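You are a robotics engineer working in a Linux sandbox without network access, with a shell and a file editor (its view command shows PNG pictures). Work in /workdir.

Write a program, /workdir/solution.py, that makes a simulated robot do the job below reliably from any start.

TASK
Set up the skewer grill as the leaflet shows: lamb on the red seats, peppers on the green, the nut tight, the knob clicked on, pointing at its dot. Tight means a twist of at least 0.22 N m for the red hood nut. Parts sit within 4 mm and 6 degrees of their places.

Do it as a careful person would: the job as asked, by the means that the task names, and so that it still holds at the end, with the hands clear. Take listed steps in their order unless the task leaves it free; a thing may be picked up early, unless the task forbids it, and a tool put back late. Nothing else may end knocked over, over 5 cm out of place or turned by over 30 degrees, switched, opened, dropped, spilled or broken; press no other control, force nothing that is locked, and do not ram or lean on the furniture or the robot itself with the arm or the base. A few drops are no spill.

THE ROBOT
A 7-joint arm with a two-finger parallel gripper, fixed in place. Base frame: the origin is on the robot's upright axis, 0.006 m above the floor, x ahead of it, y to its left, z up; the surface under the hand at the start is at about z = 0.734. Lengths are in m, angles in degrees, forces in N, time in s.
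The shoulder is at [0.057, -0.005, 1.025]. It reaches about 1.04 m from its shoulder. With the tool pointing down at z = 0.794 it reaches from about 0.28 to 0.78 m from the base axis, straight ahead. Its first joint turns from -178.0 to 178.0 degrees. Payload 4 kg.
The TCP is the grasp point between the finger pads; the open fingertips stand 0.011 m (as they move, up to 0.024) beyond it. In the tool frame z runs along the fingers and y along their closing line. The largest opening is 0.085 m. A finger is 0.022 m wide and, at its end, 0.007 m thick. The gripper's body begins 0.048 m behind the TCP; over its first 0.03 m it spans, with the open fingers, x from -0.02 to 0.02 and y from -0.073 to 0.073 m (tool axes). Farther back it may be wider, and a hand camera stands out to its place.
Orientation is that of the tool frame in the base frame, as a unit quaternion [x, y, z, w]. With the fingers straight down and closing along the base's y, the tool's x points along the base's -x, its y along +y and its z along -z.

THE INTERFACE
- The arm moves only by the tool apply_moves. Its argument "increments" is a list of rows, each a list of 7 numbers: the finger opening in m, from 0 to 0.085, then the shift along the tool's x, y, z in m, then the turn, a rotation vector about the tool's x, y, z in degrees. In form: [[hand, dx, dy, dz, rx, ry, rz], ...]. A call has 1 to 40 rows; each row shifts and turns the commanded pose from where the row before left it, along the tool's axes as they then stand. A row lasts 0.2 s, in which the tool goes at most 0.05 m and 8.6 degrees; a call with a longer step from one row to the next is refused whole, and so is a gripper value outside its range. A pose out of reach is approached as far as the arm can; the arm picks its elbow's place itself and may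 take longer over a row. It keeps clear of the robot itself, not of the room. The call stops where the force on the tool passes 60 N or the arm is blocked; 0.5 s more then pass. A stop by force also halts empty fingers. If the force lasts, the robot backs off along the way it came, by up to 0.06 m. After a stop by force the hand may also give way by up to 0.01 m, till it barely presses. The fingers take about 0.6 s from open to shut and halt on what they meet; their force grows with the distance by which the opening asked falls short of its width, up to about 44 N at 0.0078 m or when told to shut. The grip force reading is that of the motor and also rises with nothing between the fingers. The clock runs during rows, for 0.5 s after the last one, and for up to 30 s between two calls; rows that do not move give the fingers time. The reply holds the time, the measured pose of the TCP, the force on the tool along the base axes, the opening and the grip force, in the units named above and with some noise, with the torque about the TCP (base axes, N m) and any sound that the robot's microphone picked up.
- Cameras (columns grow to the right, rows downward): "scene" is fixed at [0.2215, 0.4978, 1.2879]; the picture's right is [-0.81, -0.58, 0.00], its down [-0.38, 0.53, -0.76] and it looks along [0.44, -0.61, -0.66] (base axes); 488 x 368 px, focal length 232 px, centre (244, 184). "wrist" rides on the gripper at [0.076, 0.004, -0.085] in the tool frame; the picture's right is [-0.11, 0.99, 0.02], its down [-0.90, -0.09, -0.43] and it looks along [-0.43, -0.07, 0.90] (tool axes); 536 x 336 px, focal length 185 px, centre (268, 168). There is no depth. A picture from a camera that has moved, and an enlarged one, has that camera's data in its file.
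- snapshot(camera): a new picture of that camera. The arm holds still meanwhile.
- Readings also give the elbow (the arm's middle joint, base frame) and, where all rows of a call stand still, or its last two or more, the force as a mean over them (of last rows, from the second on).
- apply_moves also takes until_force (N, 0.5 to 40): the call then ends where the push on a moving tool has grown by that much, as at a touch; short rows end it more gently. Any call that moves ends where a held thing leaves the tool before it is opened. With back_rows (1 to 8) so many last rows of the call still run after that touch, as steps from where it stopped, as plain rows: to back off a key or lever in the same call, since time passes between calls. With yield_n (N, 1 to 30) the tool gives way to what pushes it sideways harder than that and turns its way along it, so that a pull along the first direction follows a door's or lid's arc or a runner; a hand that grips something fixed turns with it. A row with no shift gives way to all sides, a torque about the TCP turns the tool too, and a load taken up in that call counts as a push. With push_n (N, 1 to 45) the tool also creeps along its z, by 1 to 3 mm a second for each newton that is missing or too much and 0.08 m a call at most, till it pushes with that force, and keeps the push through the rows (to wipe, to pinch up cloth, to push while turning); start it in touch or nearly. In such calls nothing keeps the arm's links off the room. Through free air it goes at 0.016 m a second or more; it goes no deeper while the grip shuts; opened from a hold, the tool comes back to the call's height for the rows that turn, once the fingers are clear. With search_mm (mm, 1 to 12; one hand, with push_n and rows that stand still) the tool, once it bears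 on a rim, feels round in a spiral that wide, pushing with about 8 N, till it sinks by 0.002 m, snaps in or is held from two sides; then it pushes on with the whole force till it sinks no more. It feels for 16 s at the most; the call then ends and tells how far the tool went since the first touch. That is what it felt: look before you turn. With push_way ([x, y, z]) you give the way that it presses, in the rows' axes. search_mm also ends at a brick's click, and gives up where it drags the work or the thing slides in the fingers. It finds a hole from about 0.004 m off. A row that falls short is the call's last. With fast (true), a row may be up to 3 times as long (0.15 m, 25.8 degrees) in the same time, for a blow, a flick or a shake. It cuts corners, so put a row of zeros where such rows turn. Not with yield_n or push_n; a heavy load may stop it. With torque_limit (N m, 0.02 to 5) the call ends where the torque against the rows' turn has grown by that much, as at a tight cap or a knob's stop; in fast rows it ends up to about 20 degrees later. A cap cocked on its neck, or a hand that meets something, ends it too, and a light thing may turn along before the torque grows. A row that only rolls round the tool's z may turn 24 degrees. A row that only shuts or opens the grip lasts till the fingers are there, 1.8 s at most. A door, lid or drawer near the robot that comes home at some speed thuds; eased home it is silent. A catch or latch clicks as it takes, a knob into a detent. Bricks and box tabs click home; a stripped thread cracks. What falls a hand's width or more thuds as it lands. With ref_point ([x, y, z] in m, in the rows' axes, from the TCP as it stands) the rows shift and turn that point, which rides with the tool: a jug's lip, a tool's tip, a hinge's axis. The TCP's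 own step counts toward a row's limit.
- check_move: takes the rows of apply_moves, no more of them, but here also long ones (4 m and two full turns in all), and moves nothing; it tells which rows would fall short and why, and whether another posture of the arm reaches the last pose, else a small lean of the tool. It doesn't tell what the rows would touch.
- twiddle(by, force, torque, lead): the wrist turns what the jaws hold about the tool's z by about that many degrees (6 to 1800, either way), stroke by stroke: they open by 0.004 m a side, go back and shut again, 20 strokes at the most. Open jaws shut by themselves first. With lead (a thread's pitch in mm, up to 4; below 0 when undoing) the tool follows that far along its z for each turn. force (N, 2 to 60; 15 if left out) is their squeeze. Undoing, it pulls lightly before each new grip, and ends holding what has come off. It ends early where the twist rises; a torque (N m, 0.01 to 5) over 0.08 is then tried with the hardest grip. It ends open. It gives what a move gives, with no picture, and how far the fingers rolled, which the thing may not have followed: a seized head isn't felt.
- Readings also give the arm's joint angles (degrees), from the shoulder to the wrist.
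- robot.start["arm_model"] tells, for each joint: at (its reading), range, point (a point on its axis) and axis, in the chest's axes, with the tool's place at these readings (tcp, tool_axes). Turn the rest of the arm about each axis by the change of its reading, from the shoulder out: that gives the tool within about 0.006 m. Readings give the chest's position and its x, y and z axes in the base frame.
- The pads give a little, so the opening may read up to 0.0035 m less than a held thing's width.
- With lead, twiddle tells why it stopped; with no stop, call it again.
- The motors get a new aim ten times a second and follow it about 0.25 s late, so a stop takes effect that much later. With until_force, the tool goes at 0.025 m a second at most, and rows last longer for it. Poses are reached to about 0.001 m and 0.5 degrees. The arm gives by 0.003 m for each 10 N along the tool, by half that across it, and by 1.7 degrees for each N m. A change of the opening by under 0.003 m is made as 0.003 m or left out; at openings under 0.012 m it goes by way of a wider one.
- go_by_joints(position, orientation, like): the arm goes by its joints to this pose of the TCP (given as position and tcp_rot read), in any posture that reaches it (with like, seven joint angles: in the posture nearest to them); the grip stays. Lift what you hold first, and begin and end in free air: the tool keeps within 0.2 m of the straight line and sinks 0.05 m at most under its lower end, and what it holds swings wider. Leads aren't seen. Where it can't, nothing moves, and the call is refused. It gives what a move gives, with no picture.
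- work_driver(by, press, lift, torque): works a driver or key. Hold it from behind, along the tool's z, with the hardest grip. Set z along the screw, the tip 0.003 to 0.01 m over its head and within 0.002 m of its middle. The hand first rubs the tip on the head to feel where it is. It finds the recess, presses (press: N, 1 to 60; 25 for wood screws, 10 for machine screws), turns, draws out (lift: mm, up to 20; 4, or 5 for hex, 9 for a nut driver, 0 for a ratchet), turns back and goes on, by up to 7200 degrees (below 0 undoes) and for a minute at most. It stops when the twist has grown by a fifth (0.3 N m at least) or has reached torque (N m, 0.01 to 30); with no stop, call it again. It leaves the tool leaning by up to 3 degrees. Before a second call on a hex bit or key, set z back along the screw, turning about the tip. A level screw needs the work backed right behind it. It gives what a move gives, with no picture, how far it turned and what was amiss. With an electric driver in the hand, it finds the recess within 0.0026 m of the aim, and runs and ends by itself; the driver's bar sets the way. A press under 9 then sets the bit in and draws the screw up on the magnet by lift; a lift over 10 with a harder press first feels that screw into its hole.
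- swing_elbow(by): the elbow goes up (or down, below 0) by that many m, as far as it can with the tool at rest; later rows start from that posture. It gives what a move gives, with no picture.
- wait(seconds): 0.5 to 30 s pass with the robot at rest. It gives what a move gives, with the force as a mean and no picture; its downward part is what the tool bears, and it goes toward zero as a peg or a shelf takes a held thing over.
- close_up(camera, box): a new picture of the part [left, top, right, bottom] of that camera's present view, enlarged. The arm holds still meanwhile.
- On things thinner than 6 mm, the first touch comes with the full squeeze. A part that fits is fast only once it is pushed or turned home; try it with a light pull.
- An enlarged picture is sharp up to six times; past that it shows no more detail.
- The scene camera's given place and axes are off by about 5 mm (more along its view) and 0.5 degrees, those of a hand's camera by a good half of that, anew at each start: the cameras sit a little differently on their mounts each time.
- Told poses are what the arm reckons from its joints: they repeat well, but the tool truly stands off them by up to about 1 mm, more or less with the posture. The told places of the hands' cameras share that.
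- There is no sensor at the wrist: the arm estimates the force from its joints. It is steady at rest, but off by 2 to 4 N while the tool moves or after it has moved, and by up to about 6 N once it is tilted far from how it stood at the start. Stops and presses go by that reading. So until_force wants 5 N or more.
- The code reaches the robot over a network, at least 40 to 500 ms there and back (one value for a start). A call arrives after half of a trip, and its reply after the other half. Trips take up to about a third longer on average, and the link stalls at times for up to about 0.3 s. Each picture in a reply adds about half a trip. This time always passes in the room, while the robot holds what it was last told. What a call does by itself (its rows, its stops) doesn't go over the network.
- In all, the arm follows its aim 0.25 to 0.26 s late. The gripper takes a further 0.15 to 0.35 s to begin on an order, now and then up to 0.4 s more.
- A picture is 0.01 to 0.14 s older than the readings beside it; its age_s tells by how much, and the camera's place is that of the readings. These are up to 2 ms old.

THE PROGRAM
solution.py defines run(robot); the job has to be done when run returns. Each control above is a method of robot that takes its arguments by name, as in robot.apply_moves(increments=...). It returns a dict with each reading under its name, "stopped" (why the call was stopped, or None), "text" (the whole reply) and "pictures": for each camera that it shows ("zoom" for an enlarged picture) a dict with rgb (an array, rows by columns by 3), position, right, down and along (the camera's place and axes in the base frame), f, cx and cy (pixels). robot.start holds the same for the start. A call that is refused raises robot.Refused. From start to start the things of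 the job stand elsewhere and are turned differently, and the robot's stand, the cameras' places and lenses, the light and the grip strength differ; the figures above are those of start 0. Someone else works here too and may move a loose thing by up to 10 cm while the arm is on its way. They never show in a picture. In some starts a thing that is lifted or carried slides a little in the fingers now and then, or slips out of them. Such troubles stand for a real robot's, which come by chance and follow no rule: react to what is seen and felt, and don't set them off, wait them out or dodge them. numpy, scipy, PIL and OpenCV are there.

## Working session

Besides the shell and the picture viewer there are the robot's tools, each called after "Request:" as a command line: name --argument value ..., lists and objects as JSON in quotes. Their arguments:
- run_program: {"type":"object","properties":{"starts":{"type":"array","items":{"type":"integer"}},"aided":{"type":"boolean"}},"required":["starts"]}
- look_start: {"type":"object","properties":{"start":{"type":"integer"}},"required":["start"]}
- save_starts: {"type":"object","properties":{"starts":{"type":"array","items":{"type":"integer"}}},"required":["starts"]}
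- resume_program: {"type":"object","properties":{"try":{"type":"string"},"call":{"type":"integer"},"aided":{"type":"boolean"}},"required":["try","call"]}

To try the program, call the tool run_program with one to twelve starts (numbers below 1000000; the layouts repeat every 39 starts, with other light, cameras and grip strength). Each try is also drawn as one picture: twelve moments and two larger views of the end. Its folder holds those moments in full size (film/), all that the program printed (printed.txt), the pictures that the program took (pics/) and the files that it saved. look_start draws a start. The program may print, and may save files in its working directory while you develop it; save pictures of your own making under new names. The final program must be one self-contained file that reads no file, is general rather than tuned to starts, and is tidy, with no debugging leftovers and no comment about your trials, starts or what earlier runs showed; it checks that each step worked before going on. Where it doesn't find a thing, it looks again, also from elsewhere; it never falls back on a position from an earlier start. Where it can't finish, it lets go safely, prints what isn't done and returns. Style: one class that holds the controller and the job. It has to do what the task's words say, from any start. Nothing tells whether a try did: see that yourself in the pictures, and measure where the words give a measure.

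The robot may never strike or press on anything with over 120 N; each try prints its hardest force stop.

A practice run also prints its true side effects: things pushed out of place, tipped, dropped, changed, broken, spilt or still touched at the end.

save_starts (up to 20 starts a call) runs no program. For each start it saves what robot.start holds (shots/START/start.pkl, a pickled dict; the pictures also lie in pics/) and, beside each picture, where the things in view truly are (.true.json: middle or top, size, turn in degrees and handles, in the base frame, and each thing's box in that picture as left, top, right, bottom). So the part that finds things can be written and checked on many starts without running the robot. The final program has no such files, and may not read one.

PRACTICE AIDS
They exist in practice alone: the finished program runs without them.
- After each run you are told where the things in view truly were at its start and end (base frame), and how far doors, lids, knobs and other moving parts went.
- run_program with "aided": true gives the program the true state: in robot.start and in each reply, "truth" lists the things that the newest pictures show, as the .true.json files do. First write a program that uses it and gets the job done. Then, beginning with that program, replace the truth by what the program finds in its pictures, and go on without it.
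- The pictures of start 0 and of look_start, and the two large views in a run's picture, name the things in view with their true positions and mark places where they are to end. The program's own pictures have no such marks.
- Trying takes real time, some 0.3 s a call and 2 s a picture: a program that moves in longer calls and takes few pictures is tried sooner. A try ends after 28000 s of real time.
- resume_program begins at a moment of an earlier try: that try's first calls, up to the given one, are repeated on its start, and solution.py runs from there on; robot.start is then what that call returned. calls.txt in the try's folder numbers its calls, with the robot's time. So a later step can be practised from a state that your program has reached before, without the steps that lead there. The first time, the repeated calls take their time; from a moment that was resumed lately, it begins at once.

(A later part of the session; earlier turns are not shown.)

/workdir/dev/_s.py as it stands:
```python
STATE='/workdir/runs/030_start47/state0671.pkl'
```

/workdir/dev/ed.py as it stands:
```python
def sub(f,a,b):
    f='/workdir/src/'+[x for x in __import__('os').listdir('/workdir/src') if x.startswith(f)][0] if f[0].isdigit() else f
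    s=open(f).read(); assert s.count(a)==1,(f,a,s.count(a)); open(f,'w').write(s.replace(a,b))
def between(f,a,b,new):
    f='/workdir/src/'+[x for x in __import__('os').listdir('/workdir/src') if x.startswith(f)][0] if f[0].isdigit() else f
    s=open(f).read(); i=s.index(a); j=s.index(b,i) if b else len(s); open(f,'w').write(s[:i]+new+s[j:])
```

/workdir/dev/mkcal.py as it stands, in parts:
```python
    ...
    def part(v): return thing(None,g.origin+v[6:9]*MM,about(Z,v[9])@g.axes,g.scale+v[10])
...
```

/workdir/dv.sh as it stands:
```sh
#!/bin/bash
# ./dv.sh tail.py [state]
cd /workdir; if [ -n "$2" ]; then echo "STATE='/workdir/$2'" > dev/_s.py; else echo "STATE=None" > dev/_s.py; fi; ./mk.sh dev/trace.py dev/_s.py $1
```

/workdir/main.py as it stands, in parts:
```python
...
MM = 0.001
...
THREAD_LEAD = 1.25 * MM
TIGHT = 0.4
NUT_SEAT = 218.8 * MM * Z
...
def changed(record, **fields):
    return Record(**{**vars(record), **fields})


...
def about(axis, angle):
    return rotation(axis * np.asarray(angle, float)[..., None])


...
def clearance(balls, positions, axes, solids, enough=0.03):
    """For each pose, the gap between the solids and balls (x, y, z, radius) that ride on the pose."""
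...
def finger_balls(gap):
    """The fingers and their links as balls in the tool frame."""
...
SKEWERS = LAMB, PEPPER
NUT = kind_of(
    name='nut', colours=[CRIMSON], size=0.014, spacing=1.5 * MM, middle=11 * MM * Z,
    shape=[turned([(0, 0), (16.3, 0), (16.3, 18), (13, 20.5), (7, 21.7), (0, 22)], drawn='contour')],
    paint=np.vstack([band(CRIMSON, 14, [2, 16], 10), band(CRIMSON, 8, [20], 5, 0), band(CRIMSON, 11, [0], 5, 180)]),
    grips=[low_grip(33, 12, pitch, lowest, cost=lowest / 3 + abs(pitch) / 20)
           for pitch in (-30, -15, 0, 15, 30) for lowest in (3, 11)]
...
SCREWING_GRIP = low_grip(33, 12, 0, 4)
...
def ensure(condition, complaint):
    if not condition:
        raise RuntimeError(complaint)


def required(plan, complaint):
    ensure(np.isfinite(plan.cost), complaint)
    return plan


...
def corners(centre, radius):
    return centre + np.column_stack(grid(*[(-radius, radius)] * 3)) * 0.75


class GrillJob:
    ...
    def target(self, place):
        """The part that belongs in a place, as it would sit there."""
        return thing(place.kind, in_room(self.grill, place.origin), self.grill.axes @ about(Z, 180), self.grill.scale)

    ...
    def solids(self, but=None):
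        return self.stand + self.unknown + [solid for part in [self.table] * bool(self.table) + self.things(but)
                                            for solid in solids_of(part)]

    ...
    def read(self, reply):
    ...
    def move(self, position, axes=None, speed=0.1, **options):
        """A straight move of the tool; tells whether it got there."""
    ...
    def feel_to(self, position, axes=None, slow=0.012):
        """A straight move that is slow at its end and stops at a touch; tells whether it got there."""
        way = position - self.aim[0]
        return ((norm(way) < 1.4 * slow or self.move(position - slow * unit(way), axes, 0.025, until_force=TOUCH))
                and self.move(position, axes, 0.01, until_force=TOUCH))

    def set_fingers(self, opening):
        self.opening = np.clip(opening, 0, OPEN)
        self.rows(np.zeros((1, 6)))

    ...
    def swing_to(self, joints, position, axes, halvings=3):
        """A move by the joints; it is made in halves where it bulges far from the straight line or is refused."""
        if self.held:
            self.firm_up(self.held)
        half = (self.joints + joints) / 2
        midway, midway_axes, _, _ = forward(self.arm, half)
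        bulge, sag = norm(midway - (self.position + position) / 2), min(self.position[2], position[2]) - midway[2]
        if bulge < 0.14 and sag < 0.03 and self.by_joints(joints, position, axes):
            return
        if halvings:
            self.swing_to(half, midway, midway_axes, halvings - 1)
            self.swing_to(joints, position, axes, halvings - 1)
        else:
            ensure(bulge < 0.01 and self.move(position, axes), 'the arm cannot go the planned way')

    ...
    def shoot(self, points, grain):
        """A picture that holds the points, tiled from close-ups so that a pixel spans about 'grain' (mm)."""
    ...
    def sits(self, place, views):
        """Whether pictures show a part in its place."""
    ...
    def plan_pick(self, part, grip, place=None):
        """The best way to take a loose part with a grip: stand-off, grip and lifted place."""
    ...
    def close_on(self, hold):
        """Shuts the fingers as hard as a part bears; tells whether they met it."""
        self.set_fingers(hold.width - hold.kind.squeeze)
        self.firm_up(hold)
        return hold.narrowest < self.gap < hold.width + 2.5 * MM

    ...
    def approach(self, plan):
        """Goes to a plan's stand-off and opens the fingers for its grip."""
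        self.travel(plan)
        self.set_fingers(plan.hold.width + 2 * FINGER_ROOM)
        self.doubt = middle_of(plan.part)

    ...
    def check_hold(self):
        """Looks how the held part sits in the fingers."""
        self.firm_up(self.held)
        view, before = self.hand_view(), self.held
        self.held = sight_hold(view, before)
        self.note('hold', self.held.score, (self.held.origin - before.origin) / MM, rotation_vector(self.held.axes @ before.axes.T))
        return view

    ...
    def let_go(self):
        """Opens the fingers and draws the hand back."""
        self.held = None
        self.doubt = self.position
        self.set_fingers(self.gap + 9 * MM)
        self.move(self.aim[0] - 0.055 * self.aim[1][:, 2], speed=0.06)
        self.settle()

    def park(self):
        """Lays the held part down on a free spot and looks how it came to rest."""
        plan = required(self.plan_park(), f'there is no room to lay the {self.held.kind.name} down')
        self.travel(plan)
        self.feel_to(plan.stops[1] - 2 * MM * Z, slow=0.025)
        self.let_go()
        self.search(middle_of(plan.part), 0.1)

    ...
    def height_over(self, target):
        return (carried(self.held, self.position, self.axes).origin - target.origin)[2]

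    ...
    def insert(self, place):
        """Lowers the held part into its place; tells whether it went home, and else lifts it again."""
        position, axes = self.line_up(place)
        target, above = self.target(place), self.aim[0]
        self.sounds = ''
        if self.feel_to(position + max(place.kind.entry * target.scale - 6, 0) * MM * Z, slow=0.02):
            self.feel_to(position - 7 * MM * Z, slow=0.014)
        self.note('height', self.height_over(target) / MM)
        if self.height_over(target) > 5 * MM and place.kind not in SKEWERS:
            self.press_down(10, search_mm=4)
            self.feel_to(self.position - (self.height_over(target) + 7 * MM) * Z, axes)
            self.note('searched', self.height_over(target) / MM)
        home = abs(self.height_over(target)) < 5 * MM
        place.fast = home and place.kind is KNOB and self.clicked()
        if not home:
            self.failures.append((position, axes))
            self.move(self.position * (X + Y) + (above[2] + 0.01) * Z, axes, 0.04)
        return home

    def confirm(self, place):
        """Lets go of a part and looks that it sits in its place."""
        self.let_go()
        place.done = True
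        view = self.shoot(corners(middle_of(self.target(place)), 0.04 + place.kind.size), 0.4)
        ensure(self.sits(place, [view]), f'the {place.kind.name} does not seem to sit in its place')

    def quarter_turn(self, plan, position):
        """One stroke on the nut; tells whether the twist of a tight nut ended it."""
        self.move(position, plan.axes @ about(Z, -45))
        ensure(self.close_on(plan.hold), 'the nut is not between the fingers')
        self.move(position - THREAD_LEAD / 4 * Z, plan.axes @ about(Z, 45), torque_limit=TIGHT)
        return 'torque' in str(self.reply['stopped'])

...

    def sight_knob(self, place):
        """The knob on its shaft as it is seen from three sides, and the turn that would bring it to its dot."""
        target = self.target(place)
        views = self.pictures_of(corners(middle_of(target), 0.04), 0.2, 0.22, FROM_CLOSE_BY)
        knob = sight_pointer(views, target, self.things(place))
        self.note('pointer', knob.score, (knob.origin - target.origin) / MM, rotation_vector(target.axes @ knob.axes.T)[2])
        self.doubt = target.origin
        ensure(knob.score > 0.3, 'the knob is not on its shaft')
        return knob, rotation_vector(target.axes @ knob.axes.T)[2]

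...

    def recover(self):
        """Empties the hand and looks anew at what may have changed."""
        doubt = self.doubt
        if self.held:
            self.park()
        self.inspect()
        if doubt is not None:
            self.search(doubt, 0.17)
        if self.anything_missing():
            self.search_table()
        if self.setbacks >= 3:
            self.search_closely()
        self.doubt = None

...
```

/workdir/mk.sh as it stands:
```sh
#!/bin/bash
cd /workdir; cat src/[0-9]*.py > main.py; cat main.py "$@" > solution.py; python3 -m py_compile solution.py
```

```bash
cd /workdir && sed -n '722,724p;732,734p;742,743p;752,753p;762,763p' runs/031_start47/calls.txt | cut -c1-160; ./tx 031_start47 723 723 | cut -c1-300; grep -h -B3 -A1 "height" runs/02[789]_*/log.txt runs/030_*/log.txt | grep -c height; for r in runs/02[789]_* runs/030_*; do awk '/PLAN nut/{f=1} f&&/height/{printf "%s ", $3; f=0}' $r/log.txt; done
```

```text
722 1035.3 s apply_moves
723 1052.5 s apply_moves
724 1056.9 s apply_moves
732 1070.5 s apply_moves
733 1078.4 s apply_moves
734 1083.0 s apply_moves
742 1096.5 s apply_moves
743 1103.8 s apply_moves
752 1122.2 s apply_moves
753 1129.9 s apply_moves
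762 1148.5 s apply_moves
763 1154.4 s apply_moves
723 mv {(6, [0.0, 0.0, 0.0, 0.0, 0.0, 0.0, 0.0]), 'push_n': 10, 'push_way': [-0.014486685139743834, -0.00216871853743633, 0.9998927105512706], 'search_mm': 4} time_s: 1052.5 position: [0.4938, 0.0556, 1.0024] force: [-8.0, -2.2, 8.3] torque: [0.26, 0.13, 0.03] gap: 0.0336 force: 49.0 the tool went s
375
height height height height height height height height height height height height height height height height height height height height height height height height height 
```

```bash
cd /workdir && cat src/60_survey.py; cat src/00_head.py
```

```text
    def sight_grill(self, view):
        """The grill as one picture shows it, or None."""
        seen = refine([view], refine([view], self.grill, (), (6, 6, 10, 0, 0, 3)))
        if seen.score < 0.45:
            seen = refine([view], find_grill([view], self.grill.origin, 0.15, self.grill.scale))
        return seen if seen.score > 0.45 and trace(view, seen)[3].mean() > 0.35 else None

    def get_bearings(self):
        """Finds grill, leaflet and table in two pictures from high up, and gives these."""
        for bearing in (12, 40, -15, 25, 0):
            centre = 0.58 * direction(bearing) + TABLE_HEIGHT * Z
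            self.grill, self.table, self.palette, self.fixed = None, None, None, []
            self.unknown = [box(centre + 0.3 * X, np.eye(3), (0.6, 1.5, 0.26))]
            view = self.look(ring(centre, 0.6), 1.4, 0, 15, 0.6, 0)
            seen = refine([view], find_grill([view], centre, 0.4, 1.0))
            if seen.score < 0.45:
                continue
            scale = (view.eye[2] - TABLE_HEIGHT) / (view.eye[2] - seen.origin[2])
            self.grill = thing(GRILL, view.eye + scale * (seen.origin - view.eye), seen.axes, scale)
            views = [view, self.look(corners(self.grill.origin + (0.26, 0, 0.1), 0.42), 1.2, 0, 40, 0.6, 0)]
            self.fixed = [find_leaflet(views, self.grill.origin)]
            self.table = find_table(views, self.fixed[0])
            if self.fixed[0].score + self.table.score > 0.65:
                self.unknown = [self.table_top(), cylinder(self.grill.origin, Z, 0.11, 0, 0.22)]
                return views
        raise RuntimeError('the grill was not found')

    def table_top(self):
        """The room over the table that loose parts may take up."""
        return box(self.table.origin, self.table.axes, (0.47, 0.6, 0.17))

    def measure_grill(self, views):
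        """Calibrates on the grill from these and further pictures; leaves out those from before it was moved."""
        sightings = [(view, seen) for view in views if (seen := self.sight_grill(view))]
        for _ in range(3):
            for stance in ((0, 35, 0.3, 0), (-90, 32, 0.34, 90), (90, 32, 0.34, -90), (0, 15, 0.42, 160)):
                view = self.look(ring(middle_of(self.grill), 0.13), 0.5, *stance)
                if seen := self.sight_grill(view):
                    sightings.append((view, seen))
                    self.grill = changed(seen, origin=np.append(seen.origin[:2], self.grill.origin[2]))
            while len(sightings) >= 5:
                errors, grill = calibrate(sightings, self.grill)
                if all(edge_score([corrected(view, errors)], grill) > 0.7 * seen.score for view, seen in sightings):
                    self.errors, self.grill = errors, changed(grill, score=np.median([seen.score for _, seen in sightings]))
                    self.camera = corrected(self.camera, errors)
                    return corrected(sightings[-1][0], errors)
                del sightings[0]
        raise RuntimeError('the grill could not be measured')

    def pictures_of(self, points, grain, distance, stances=FROM_ALL_ROUND, roll=None):
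        """Pictures from several sides, which differ a little from call to call."""
        twist = next(self.twists)
        return [self.look(points, grain, azimuth + twist, lean, distance, roll) for azimuth, lean in stances]

    def pictures_of_table(self):
        views = []
        for side in (0.27, -0.27):
            points = in_room(self.table, np.column_stack(grid((-0.45, 0.05), side + np.array((-0.36, 0.36)), 0.05)))
            roll = azimuth_of(self.table.axes[:, 0]) - azimuth_of(points.mean(0))
            views += self.pictures_of(points, 0.8, 0.56, FROM_THE_FRONT, roll)
        return views

    def pictures_of_rack(self):
        return self.pictures_of(ring(in_room(self.fixed[1], (0.01, 0, 0.05)), 0.25), 0.65, 0.42)

    def pictures_of_grill(self):
        return self.pictures_of(corners(in_room(self.grill, 0.11 * Z), 0.17), 0.45, 0.36)

    def missing(self, kind):
        return kind.count - sum(part.kind is kind for part in self.things() + [self.held] * bool(self.held))

    def anything_missing(self):
        return any(self.missing(kind) > 0 for kind in PARTS)

    def remember(self, part, views):
        room = corners(middle_of(part), 0.04 + 1.5 * part.kind.size)
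        self.loose.append(changed(part, views=[cropped(view, room) for view in best_views(views, room.mean(0))]))

    def forget(self, part):
        self.loose = [other for other in self.loose if other is not part]

    def detect(self, views, centre, radius, least=0.8):
        """Takes stock of a disc of the table and of the grill there: forgets what is gone, finds what is missing."""
        for part in [part for part in self.loose if norm((middle_of(part) - centre)[:2]) < radius]:
            self.forget(part)
            seen = refine(best_views(views, middle_of(part)), part, self.things())
            if seen.score > max(0.9 * part.kind.sure, 0.8 * part.score) and self.missing(part.kind) > 0:
                self.remember(seen, views)
        levels = [(np.append(centre[:2], self.grill.origin[2]), radius + 0.04)]
        if self.places and norm((centre - self.grill.origin)[:2]) < radius + 0.14:
            levels.append((in_room(self.grill, (0.02, 0, 0.034)), 0.13))
            levels += [(part.origin + 0.012 * Z, 0.08) for part in self.fitted() if part.kind is HOOD]
        for level, kind in itertools.product(levels, PARTS):
            if self.missing(kind) > 0:
                known = self.things() + [changed(self.table, kind=BEFORE_THE_TABLE)]
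                found = candidates(views, kind, self.grill.scale, *level, known, self.missing(kind))
                for part in chosen(found, known, self.missing(kind), least * kind.sure):
                    self.remember(part, views)
                    self.note('found', kind.name, middle_of(part), part.score, round(angle_between(part.axes[:, 2], Z))) if self.places else 0

    def survey(self):
        """Finds the grill and all parts, and calibrates the camera on the way."""
        views = self.get_bearings() + self.pictures_of_table()
        view = self.measure_grill(views)
        views = [changed(corrected(view, self.errors), fields={}) for view in views]
        leaflet = find_leaflet(views[:2], self.grill.origin)
        self.table = find_table(views, leaflet)
        self.fixed = [leaflet, find_board(views, self.grill.origin, self.grill.scale)]
        self.search_table(views[2:])
        if self.anything_missing():
            self.search_table()
        self.flats = [part.origin for part in self.loose if part.kind in (CUP, HOOD) and part.axes[2, 2] > 0.998]
        colours = sample(view.colours, project(view, in_room(self.grill, GRILL.paint[:48, :3]))[0]).reshape(6, 8, -1)
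        redness = colours[..., RED].mean(1) - colours[..., GREEN].mean(1)
        steps = ([(CUP, seat + 40 * Z) for seat in SEATS], [(GUARD, 40.5 * Z)],
                 [(LAMB if red > np.median(redness) else PEPPER, seat + 44 * Z) for seat, red in zip(SEATS, redness)],
                 [(HOOD, 189.7 * Z)], [(NUT, 226.3 * Z)], [(KNOB, 127 * X + 31.5 * Z)])
        self.places = [Record(step=step, kind=kind, origin=origin * MM, done=False, fast=False)
                       for step, places in enumerate(steps) for kind, origin in places]

    def search(self, centre, radius):
        """Looks anew at a part of the table."""
        area = ring(np.append(centre[:2], self.grill.origin[2] + 0.04), radius + 0.06)
        self.unknown = [cylinder(area.mean(0), Z, radius + 0.06, -0.04, 0.12)]
        self.detect(self.pictures_of(area, 3 * radius, 0.27 + radius), centre, radius)
        self.unknown = []

    def search_table(self, views=None):
        """Looks at the whole table and round the rack, and then closely at what was seen but faintly."""
        self.unknown = [self.table_top()]
        views = (views or self.pictures_of_table()) + self.pictures_of_rack()
        self.detect(views, in_room(self.table, -0.23 * X), 0.6, least=0.6)
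        self.unknown = []
        for part in [part for part in self.loose if part.score < 0.9 * part.kind.sure]:
            self.forget(part)
            self.search(middle_of(part), 0.1)

    def search_closely(self):
        """Looks at the table bit by bit, as long as something is missing."""
        for spot in in_room(self.table, np.column_stack(grid((-0.34, -0.1), (0.2, 0.44, -0.2, -0.44), 0))):
            if self.anything_missing():
                self.search(spot, 0.17)

    def sits(self, place, views):
        """Whether pictures show a part in its place."""
        target, others = self.target(place), self.things(place)
        part, spread, lean = target, leeway(place.kind, 1) * (1, 1, 1, 0.5, 0.5, 1), 5
        if place.kind in SKEWERS:
            part, spread, lean = pivoted(target, 0.01, size=0.13), (0.5, 0.5, 0.7, 2, 2, 0), 6.5
        seen = refine(views, part, others, spread)
        off, tilt = norm(seen.origin - target.origin), angle_between(seen.axes[:, 2], Z)
        self.note('sits', place.kind.name, seen.score, (seen.origin - target.origin) / MM, tilt)
        return seen.score > 0.35 and off < 3.5 * MM and tilt < lean

    def pinned(self, place):
        """Whether a fitted part is fastened, or held in its place by a later one."""
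        return place.done and (place.fast or any(
            other.done and other.step > place.step and (other.kind is HOOD or norm((other.origin - place.origin)[:2]) < MM)
            for other in self.places))

    def inspect(self):
        """Looks at the grill from all sides: where it stands, and which parts sit in their places."""
        views = self.pictures_of_grill()
        grill, others = self.assembly()
        seen = refine(views, grill, others, (1.5, 1.5, 0, 0, 0, 1))
        if seen.score < 0.35:
            poses = [(axes, grill.scale * GRILL.middle) for axes in about(Z, np.arange(-40, 41, 5)) @ grill.axes]
            seen = best_of([seen] + [refine(views, rough, (), (4, 4, 0, 0, 0, 3)) for rough in
                                     by_edges(views, grill.kind, grill.scale, spread_over(grill.origin, 0.15, 0.1), poses, 5, 4)])
        self.note('inspect', seen.score, (seen.origin - grill.origin) / MM, rotation_vector(seen.axes @ grill.axes.T)[2])
        ensure(seen.score > 0.25, 'the grill was not found again')
        if norm(in_room(seen, 0.1 * np.eye(3)) - in_room(grill, 0.1 * np.eye(3))).max() > 1.5 * MM:
            self.grill = changed(self.grill, origin=seen.origin, axes=seen.axes)
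        self.unknown = []
        step = self.next_step()
        for place in self.places:
            if place.step <= step and not self.pinned(place) and (place.done or self.missing(place.kind) > 0):
                place.done = self.sits(place, views)

    def look_over(self):
        """Makes sure once more of the fitted parts that the hood does not hide."""
        views = self.pictures_of_grill()
        for place in self.places:
            if place.done and place.kind in (CUP, HOOD, NUT, KNOB):
                place.done = self.sits(place, views)
"""Sets up the skewer grill: cups, guard, skewers, hood, then nut and knob.

Every part is found by fitting a model of its shape to several pictures of the
hand camera, which is first calibrated on the grill. Grips and ways are planned
against a model of the hand and of all that was seen. Each step is checked by
sight or touch, and done again if it failed. Lengths are in metres and angles in
degrees; shapes are given at nominal size and scaled by the measured grill.
"""
import functools
import itertools
from types import SimpleNamespace as Record

import cv2
import numpy as np
from scipy import ndimage
from scipy.spatial.transform import Rotation

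MM = 0.001
X, Y, Z = np.eye(3)
OPEN = 0.085
GREEN, RED, RED_OR_GREEN, YELLOW, VIVID, CRIMSON, ORANGE, WOOD, PALE, DARK = range(10)
SQUARE = 20
TOUCH = 6
FINGER_ROOM = 0.006
REGRIP = 12
THREAD_LEAD = 1.25 * MM
TIGHT = 0.4
NUT_SEAT = 218.8 * MM * Z
TABLE_HEIGHT = 0.74
NO_PLAN = Record(cost=np.inf)
FROM_THE_FRONT = (-65, 30), (180, 5), (65, 30)
FROM_CLOSE_BY = (-60, 32), (0, 15), (60, 32)
FROM_ALL_ROUND = (0, 33), (-100, 36), (180, 22), (100, 36)
LEVERS = np.array([3, 3, 2, 2, 1, 1, 0.5])
```

```bash
cd /workdir && for r in runs/02[4-9]_* runs/030_*; do awk '/PLAN nut/{f=1} f&&/height/{printf "%s ", $NF; f=0}' $r/log.txt; done; echo; for r in runs/02[4-9]_* runs/030_*; do grep -h "sits nut" $r/log.txt | head -2 | awk '{$1="";$2="";$3="";$4=""; printf "%s |", $0}'; echo; done | cut -c1-150
```

```text
1.45 2.46 -0.14 -0.07 -0.03 2.11 -2.53 1.36 1.02 0.15 -1.79 -0.86 0.66 1.72 -0.63 2.08 1.0 0.98 -0.99 1.96 -0.5 0.18 -1.56 0.13 1.63 1.39 5.96 2.28 -0.56 -1.25 -0.15 1.47 
    0.81 [-0.43 -0.523 0.617] 1.07 |    0.83 [-0.748 -0.961 0.641] 1.85 |
    0.83 [-1.8 -1.7 0.5] 0.9 |    0.81 [-1.9 -1.4 0.3] 0.32 |
    0.72 [-0.004 -0.234 0.137] 0.88 |    0.72 [ 0.028 -0.092 0.546] 0.32 |
    0.82 [ 0.382 -0.579 0.068] 1.3 |    0.81 [ 0.491 -0.635 0.059] 1.05 |
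    0.87 [-0.2 1.1 -0.5] 2.09 |    0.79 [-0.678 -0.072 0.111] 0.87 |
    0.82 [-0.599 -0.688 0.549] 1.66 |    0.8 [-0.2 -0.5 1.5] 0.35 |
    0.77 [ 0.43 -0.718 -0.93 ] 1.25 |

    0.8 [-0.1 -1.5 0.5] 2.5 |    0.83 [-0.107 -0.748 0.647] 0.67 |
    0.86 [-0.868 -0.274 0.651] 0.36 |    0.83 [-0.528 -0.198 0.789] 0.69 |
    0.74 [0.736 0.125 0.816] 1.06 |    0.76 [0.777 0.41 0.803] 0.99 |
    0.82 [0.8 2.9 1.9] 5.01 |    0.81 [-0.2 0.1 -1.3] 0.56 |
    0.82 [-1.1 0.1 -0.3] 2.87 |    0.85 [-0.936 0.263 -0.246] 2.16 |
    0.81 [ 0.207 -0.146 0.702] 0.71 |    0.8 [ 0.547 -0.182 0.513] 1.44 |
    0.75 [-0.085 -0.736 -0.448] 1.8 |    0.8 [ 0.497 -0.255 0.543] 0.81 |
    0.82 [ 0.272 0.477 -0.024] 1.61 |    0.82 [-0.356 0.53 0.285] 1.75 |
    0.82 [ 0.145 -0.942 0.508] 0.97 |    0.81 [ 0.2 -1.4 0.2] 1.35 |
    0.84 [ 0.684 -0.129 0.927] 1.65 |    0.79 [ 0.001 -0.212 0.835] 0.79 |
    0.8 [0.349 0.022 0.878] 1.59 |    0.8 [ 0.164 -0.158 0.576] 0.64 |
    0.8 [ 0.011 -0.073 -0.181] 0.34 |    0.79 [-0.001 -0.058 -0.024] 0.8 |
    0.81 [-0.2 0.1 1.1] 1.33 |    0.75 [-0.201 -0.617 0.931] 1.47 |
    0.74 [-0.103 -0.233 0.191] 1.46 |    0.82 [-0.141 -0.243 0.166] 0.81 |
    0.76 [ 0.454 -0.04 0.331] 2.58 |    0.78 [0.704 0.383 0.632] 1.68 |
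    0.86 [ 1.1 -0.2 0.3] 2.04 |    0.84 [ 0.413 -0.547 -0.577] 1.23 |
    0.81 [-0.528 -0.092 -0.028] 0.99 |    0.8 [-0.106 -0.411 0.206] 1.35 |

    0.82 [-2.1 -2.3 0.1] 3.22 |    0.79 [-1.9 -2.3 -0.1] 2.78 |
    0.24 [-0.1 0.1 -2.3] 1.92 |    0.35 [-2.5 1.3 1. ] 1.25 |
    0.63 [ 0.168 -0.831 0.456] 1.39 |    0.65 [ 0.023 -0.802 0.688] 1.36 |
    0.78 [ 0.491 0.261 -0.366] 1.04 |    0.79 [ 0.707 0.364 -0.583] 1.24 |
    0.85 [ 1.5 -1.7 1.8] 4.85 |    0.79 [ 0. -0.491 0.466] 0.94 |
    0.75 [ 0.338 -0.276 0.742] 1.56 |    0.76 [ 0.273 -0.374 0.903] 1.64 |
```

```bash
cd /workdir && grep -n -A14 "^def strain" src/10_geometry.py; grep -l "out of reach" runs/02[4-9]_*/log.txt runs/030_*/log.txt; grep -h "out of reach" runs/02[4-9]_*/log.txt runs/030_*/log.txt | cut -c1-200 | head
```

```text
242:def strain(arm, joints):
243-    """How awkward postures are; infinite at the joints' ends."""
244-    room = np.minimum(joints - arm.limits[:, 0], arm.limits[:, 1] - joints)
245-    room[..., 3] = np.minimum(room[..., 3], (joints[..., 3] - 12) / 2)
246-    cost = (np.sum(np.maximum(1 - room / 22, 0) ** 2, -1) * 3 + np.abs(joints[..., 2]) / 100
247-            + (joints[..., 4] / 85) ** 4 + np.maximum(1 - np.abs(joints[..., 5]) / 25, 0) * 3)
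248-    return np.where(np.all(room > 5, -1), cost, np.inf)
249-
```

```bash
cd /workdir && grep -n -A4 "^def ramp" src/*.py && python - <<'E'
exec(open('dev/ed.py').read())
sub('10',"""            + (joints[..., 4] / 85) ** 4 + np.maximum(1 - np.abs(joints[..., 5]) / 25, 0) * 3)
""","""            + (joints[..., 4] / 85) ** 4 + np.maximum(1 - np.abs(joints[..., 5]) / 25, 0) * 3
            + np.maximum(1 - room[..., 6] / 60, 0))
""")
sub('00',"NUT_SEAT = 218.8 * MM * Z\n","NUT_REST, NUT_SEAT = 226.3 * MM * Z, 218.8 * MM * Z\n")
sub('60',"[(NUT, 226.3 * Z)]","[(NUT, NUT_REST / MM)]")
sub('70',"""        if self.height_over(target) > 5 * MM and place.kind not in SKEWERS:
""","""        if place.kind is NUT or (self.height_over(target) > 5 * MM and place.kind not in SKEWERS):
""")
between('70',"    def quarter_turn(","    def sight_knob(",'''    def quarter_turn(self, plan, position, place):
        """One stroke on the nut; tells whether the twist of a tight nut ended it. A nut that tips is lifted off."""
        self.move(position, plan.axes @ about(Z, -45))
        if not self.close_on(plan.hold):
            if self.gap > plan.hold.narrowest and self.feel_to(plan.stops[0]):
                self.held, place.done, place.origin = plan.hold, False, NUT_REST
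                self.check_hold()
            raise RuntimeError('the nut is not square between the fingers')
        self.move(position - THREAD_LEAD / 4 * Z, plan.axes @ about(Z, 45), torque_limit=TIGHT)
        return 'torque' in str(self.reply['stopped'])

    def tighten(self, place):
        """Screws the nut down its stud from straight above, until the twist has ended two strokes in a row."""
        plan = required(self.plan_pick(self.target(place), SCREWING_GRIP, place), 'the nut cannot be reached')
        self.approach(plan)
        ensure(self.sits(place, [self.shoot(corners(plan.stops[1], 0.05), 0.3)]), 'the nut is not on its stud')
        ensure(self.feel_to(plan.stops[1]), 'the fingers met something over the nut')
        offset, ends = plan.stops[1] - plan.part.origin, [False]
        while not all(ends[-2:]):
            ensure(len(ends) < 40, 'the nut did not come tight')
            position = self.target(place).origin + offset
            ends.append(self.quarter_turn(plan, position, place))
            offset = offset + (self.position - position) * (X + Y) / 3  # the grip draws the hand towards the stud
            place.origin = np.maximum(place.origin - THREAD_LEAD / 4 * Z, NUT_SEAT)
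            self.set_fingers(self.gap + 9 * MM)
        place.origin = NUT_SEAT
        self.confirm(place)
        place.fast = True

''')
sub('70','''    def recover(self):
        """Empties the hand and looks anew at what may have changed."""
        doubt = self.doubt
        if self.held:
            self.park()
''','''    def free_hand(self):
        """Lays down what the hand holds, or takes it back from what it is at."""
        if self.held:
            self.park()
        elif clearance(finger_balls(self.gap), self.position[None], self.axes[None], self.solids())[0] < 5 * MM:
            self.let_go()

    def recover(self):
        """Frees the hand and looks anew at what may have changed."""
        doubt = self.doubt
        self.free_hand()
''')
sub('70','''            if self.held:
                self.park()
            if self.places:
''','''            self.free_hand()
            if self.places:
''')
E
grep -n -A22 "^def clearance" src/*.py | cut -c1-170; grep -n -A25 "^def sight_hold" src/*.py | cut -c1-170
```

```text
src/20_pictures.py:81:def ramp(value, zero, one):
src/20_pictures.py-82-    return np.clip((value - zero) / (one - zero), 0, 1)
src/20_pictures.py-83-
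src/20_pictures.py-84-
src/20_pictures.py-85-def hue_and_chroma(rgb):
src/10_geometry.py:96:def clearance(balls, positions, axes, solids, enough=0.03):
src/10_geometry.py-97-    """For each pose, the gap between the solids and balls (x, y, z, radius) that ride on the pose."""
src/10_geometry.py-98-    gaps = np.full(len(positions), enough)
src/10_geometry.py-99-    cells = np.unique(np.floor(balls[:, :3] / 0.07 + 0.5), axis=0, return_inverse=True)[1].ravel()
src/10_geometry.py-100-    for cell in range(cells.max() + 1):
src/10_geometry.py-101-        group = balls[cells == cell]
src/10_geometry.py-102-        middle = group[:, :3].mean(0)
src/10_geometry.py-103-        reach = np.max(norm(group[:, :3] - middle) + group[:, 3])
src/10_geometry.py-104-        middles = positions + axes @ middle
src/10_geometry.py-105-        for solid in solids:
src/10_geometry.py-106-            near = np.flatnonzero(distance_to(solid, middles) - reach < gaps)
src/10_geometry.py-107-            if len(near):
src/10_geometry.py-108-                points = positions[near, None] + group[:, :3] @ transposed(axes[near])
src/10_geometry.py-109-                gaps[near] = np.minimum(gaps[near], (distance_to(solid, points) - group[:, 3]).min(1))
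src/10_geometry.py-110-    return gaps
src/10_geometry.py-111-
src/10_geometry.py-112-
src/10_geometry.py-113-def ball_row(start, end, radius):
src/10_geometry.py-114-    count = int(norm(np.subtract(end, start)) / max(radius, 0.005)) + 2
src/10_geometry.py-115-    return np.column_stack([np.linspace(start, end, count), np.full(count, radius)])
src/10_geometry.py-116-
src/10_geometry.py-117-
src/10_geometry.py-118-def fingertip(gap):
src/45_search.py:371:def sight_hold(view, held):
src/45_search.py-372-    """How a part sits in the fingers, where it may have slid or turned; all is in the tool frame."""
src/45_search.py-373-    def merit(other):
src/45_search.py-374-        return other.score - 0.04 * (other is not kept) - norm(rotation_vector(other.axes @ kept.axes.T)) / 120
src/45_search.py-375-
src/45_search.py-376-    part = pivoted(held, held.grip.height)
src/45_search.py-377-    play, plane = leeway(part.kind, 0.6) * (1, 0.6, 1, 0.3, 0.6, 0.3), (X, Z)
src/45_search.py-378-    pitches, spins = np.arange(-30, 31, 5), [0]
src/45_search.py-379-    if held.kind in SKEWERS:  # only the handle is fitted here, which tells little along the line of sight
src/45_search.py-380-        part, play, pitches = pivoted(held, held.grip.height, shape=held.kind.shape[-1:]), np.array([1, 0.5, 1, 0, 0, 0]), [0]
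src/45_search.py-381-        plane = 0.6 * unit(np.cross(Y, in_room(held, 0.15 * Z) - view.eye)), 0.05 * Y
src/45_search.py-382-    elif not held.kind.round:
src/45_search.py-383-        play, spins = leeway(part.kind, 0.6), np.arange(-28, 29, 7)
src/45_search.py-384-    kept = refine([view], part, (), play)
src/45_search.py-385-    poses = [(about(Y, pitch) @ part.axes @ about(Z, spin), np.zeros(3)) for pitch in pitches for spin in spins]
src/45_search.py-386-    slid = [refine([view], rough, (), 2 * play)
src/45_search.py-387-            for rough in by_edges([view], part.kind, part.scale, [middle_of(part)], poses, 1.8, 3, plane)]
src/45_search.py-388-    part = max([kept] + [other for other in slid if evidence(view, other) > evidence(view, kept)], key=merit)
src/45_search.py-389-    return changed(held, origin=part.origin, axes=part.axes, score=part.score)
```

```bash
cd /workdir && python - <<'E'
exec(open('dev/ed.py').read())
sub('70',"home = abs(self.height_over(target)) < 5 * MM","home = -6 * MM < self.height_over(target) < 5 * MM")
E
cat dev/go.py; ./dv.sh dev/go.py runs/030_start47/state0671.pkl
```

```text
def run(robot):
    j,L=start_job(robot,STATE)
    try: j.run()
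    except BaseException: traceback.print_exc(file=L)
    j.save(); j.note('END',[p.kind.name for p in j.open_places()],'cpu %.0f'%time.process_time(),'mem',__import__('resource').getrusage(0).ru_maxrss//1024)
    try:
        if j.places and not j.open_places():
            j.sight_knob(j.places[-1])
            for az in (-90,0,90): j.look(corners(in_room(j.grill,.11*Z),.19),.45,az,62,.38)
    except BaseException: traceback.print_exc(file=L)
    L.close()
```

Request:
resume_program --try "030_start47" --call 671

```text
start 47: the program ran to its end; ended at 1580 s after 328 calls; force stops 0; side effects: none; picture: runs/032_start47/film.png
truly, at the start (base frame, m): skewer grill middle [0.467, 0.058, 0.865], turned -86.0 degrees; drip cup middle [0.468, 0.434, 0.775], turned 164.0 degrees; drip cup middle [0.427, 0.316, 0.775], turned 27.0 degrees; drip cup middle [0.427, 0.252, 0.775], turned 121.0 degrees; drip cup middle [0.584, 0.412, 0.775], turned -108.0 degrees; drip cup middle [0.502, 0.317, 0.775], turned 33.0 degrees; drip cup middle [0.553, 0.21, 0.775], turned -45.0 degrees; lamb skewer middle [0.657, -0.12, 0.764], turned -60.0 degrees; pepper skewer middle [0.51, -0.263, 0.835], turned -108.0 degrees; lamb skewer middle [0.443, -0.177, 0.774], turned 20.0 degrees; pepper skewer middle [0.495, -0.31, 0.835], turned -141.0 degrees; lamb skewer middle [0.569, -0.254, 0.764], turned -29.0 degrees; pepper skewer middle [0.487, -0.356, 0.835], turned -121.0 degrees; heater guard middle [0.722, 0.333, 0.815], turned -72.0 degrees; grill hood middle [0.328, -0.301, 0.774], turned 28.0 degrees; red hood nut middle [0.609, 0.3, 0.77], turned -120.0 degrees
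truly, at the end (base frame, m): skewer grill middle [0.467, 0.058, 0.865], turned -86.0 degrees; drip cup middle [0.435, 0.087, 0.805], turned -71.0 degrees; drip cup middle [0.552, 0.031, 0.805], turned 31.0 degrees; drip cup middle [0.547, 0.096, 0.805], turned 150.0 degrees; drip cup middle [0.44, 0.023, 0.805], turned 18.0 degrees; drip cup middle [0.488, 0.124, 0.805], turned 97.0 degrees; drip cup middle [0.498, -0.005, 0.805], turned -139.0 degrees; lamb skewer middle [0.434, 0.093, 0.869], turned -75.0 degrees; pepper skewer middle [0.437, 0.026, 0.869], turned -66.0 degrees; lamb skewer middle [0.549, 0.1, 0.869], turned -19.0 degrees; pepper skewer middle [0.485, 0.126, 0.87], turned 85.0 degrees; lamb skewer middle [0.497, -0.009, 0.87], turned -179.0 degrees; pepper skewer middle [0.552, 0.028, 0.87], turned -72.0 degrees; heater guard middle [0.493, 0.06, 0.855], turned -55.0 degrees; grill hood middle [0.494, 0.059, 0.955], turned 107.0 degrees; red hood nut middle [0.493, 0.06, 0.982], turned 24.0 degrees
The grill is set up.
```

```bash
cd /workdir && ./lg -a 671 1100 032_start47 | cut -c1-210 | head -60; ./dv.sh dev/go.py
```

```text
== 032_start47 690/1540 refused 0
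#671 PLAN nut [0.609 0.299 0.759] -8.58 [0. 0. 0.226] [-0. 0. -1.]
#678 pregrasp 0.79 0.81 [0.097 0.038 -0.624]
#685 hold 0.8 [-0.749 0.113 0.266] [-0.153 -0.745 0.]
#690 hold 0.73 [-0.766 -0.193 0.586] [0.47 -0.645 0.008]
#691 grill 0.64 331 [-0.949 -0.12 0.]
call 695 apply_moves {'stopped': 'touch'} F [3.1, 0.7, -1.2]
#695 height -0.26
call 696 apply_moves {'stopped': 'stopped in row 6: it sank and bears again, or is held from two sides; the commanded pose is now the measured one', 'the tool went since the first touch': [-0.0002, 0.0002, -0.0
call 697 apply_moves {'stopped': 'touch'} F [0.0, 0.4, -1.1]
#697 searched -0.77
#701 sits nut 0.78 [-0.693 -0.542 0.557] 1.47
#704 sits nut 0.8 [-0.602 -0.162 0.326] 1.49
call 809 apply_moves {'stopped': 'stopped in row 12: the torque grew by the amount asked; the commanded pose is now the measured one'} F [0.4, -0.5, -0.8]
call 813 apply_moves {'stopped': 'stopped in row 3: the torque grew by the amount asked; the commanded pose is now the measured one'} F [0.1, 0.9, -0.5]
#818 sits nut 0.76 [-0.5 -1.1 0.5] 1.24
#818 PLAN knob [0.662 0.177 0.754] 6.71 None [0.342 0. -0.94]
#824 pregrasp 0.64 0.6 [-0.163 -0.13 0.063]
#831 hold 0.71 [-0.084 -0.4 0.164] [1.2 0.5 0.7]
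#862 found knob [0.503 0.318 0.769] 0.75 0
#862 PLAN knob [0.503 0.318 0.758] -0.91 [0.127 0. 0.032] [-0.53 0. -0.848]
#866 pregrasp 0.74 0.74 [-0.027 0.012 0.025]
#873 hold 0.88 [0.177 0.101 -0.057] [0. 3.1 0.5]
#877 hold 0.83 [-0.216 -0.114 0.195] [1. -0.4 0.7]
#878 grill 0.46 603 [0.717 -0.65 -0.]
call 881 apply_moves {'stopped': 'touch'} F [2.0, -0.4, -0.6]
#881 height 9.6
call 882 apply_moves {'stopped': 'stopped in row 6: it sank and bears again, or is held from two sides; the commanded pose is now the measured one', 'the tool went since the first touch': [-0.0023, 0.0009, -0.0
call 883 apply_moves {'stopped': 'touch'} F [0.3, 0.2, -0.4]
#883 searched 0.38
#887 sits knob 0.77 [-1.4 -0.3 -0.2] 1.65
...
call 929 apply_moves {'stopped': 'touch'} F [0.1, -1.3, -0.2]
#929 top [-0.28 -0.362 -0.038] 4.97 [-0.669 0. -0.743]
call 932 apply_moves {'heard': 'snap'} F [-1.0, -0.3, 32.0]
#961 sits cup 0.63 [0.377 0.007 -0.47] 0.44
#961 sits cup 0.57 [-0.152 -0.119 0.206] 0.53
#961 sits cup 0.6 [0.376 -0.44 -0.463] 1.46
#961 sits cup 0.64 [0.154 -0.073 -0.155] 0.96
#961 sits cup 0.62 [-0.497 0.275 0.367] 1.21
#961 sits cup 0.63 [-0.448 0.2 -0.077] 1.02
#961 sits hood 0.58 [0.588 -0.471 -0.022] 0.22
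#961 sits nut 0.74 [-0.168 -0.367 0.01] 1.02
#961 sits knob 0.7 [-0.9 -0. -1.1] 0.69
#963 END [] cpu 54 mem 260
#977 pointer 0.79 [-0.965 0.126 -0.892] -0.75
```

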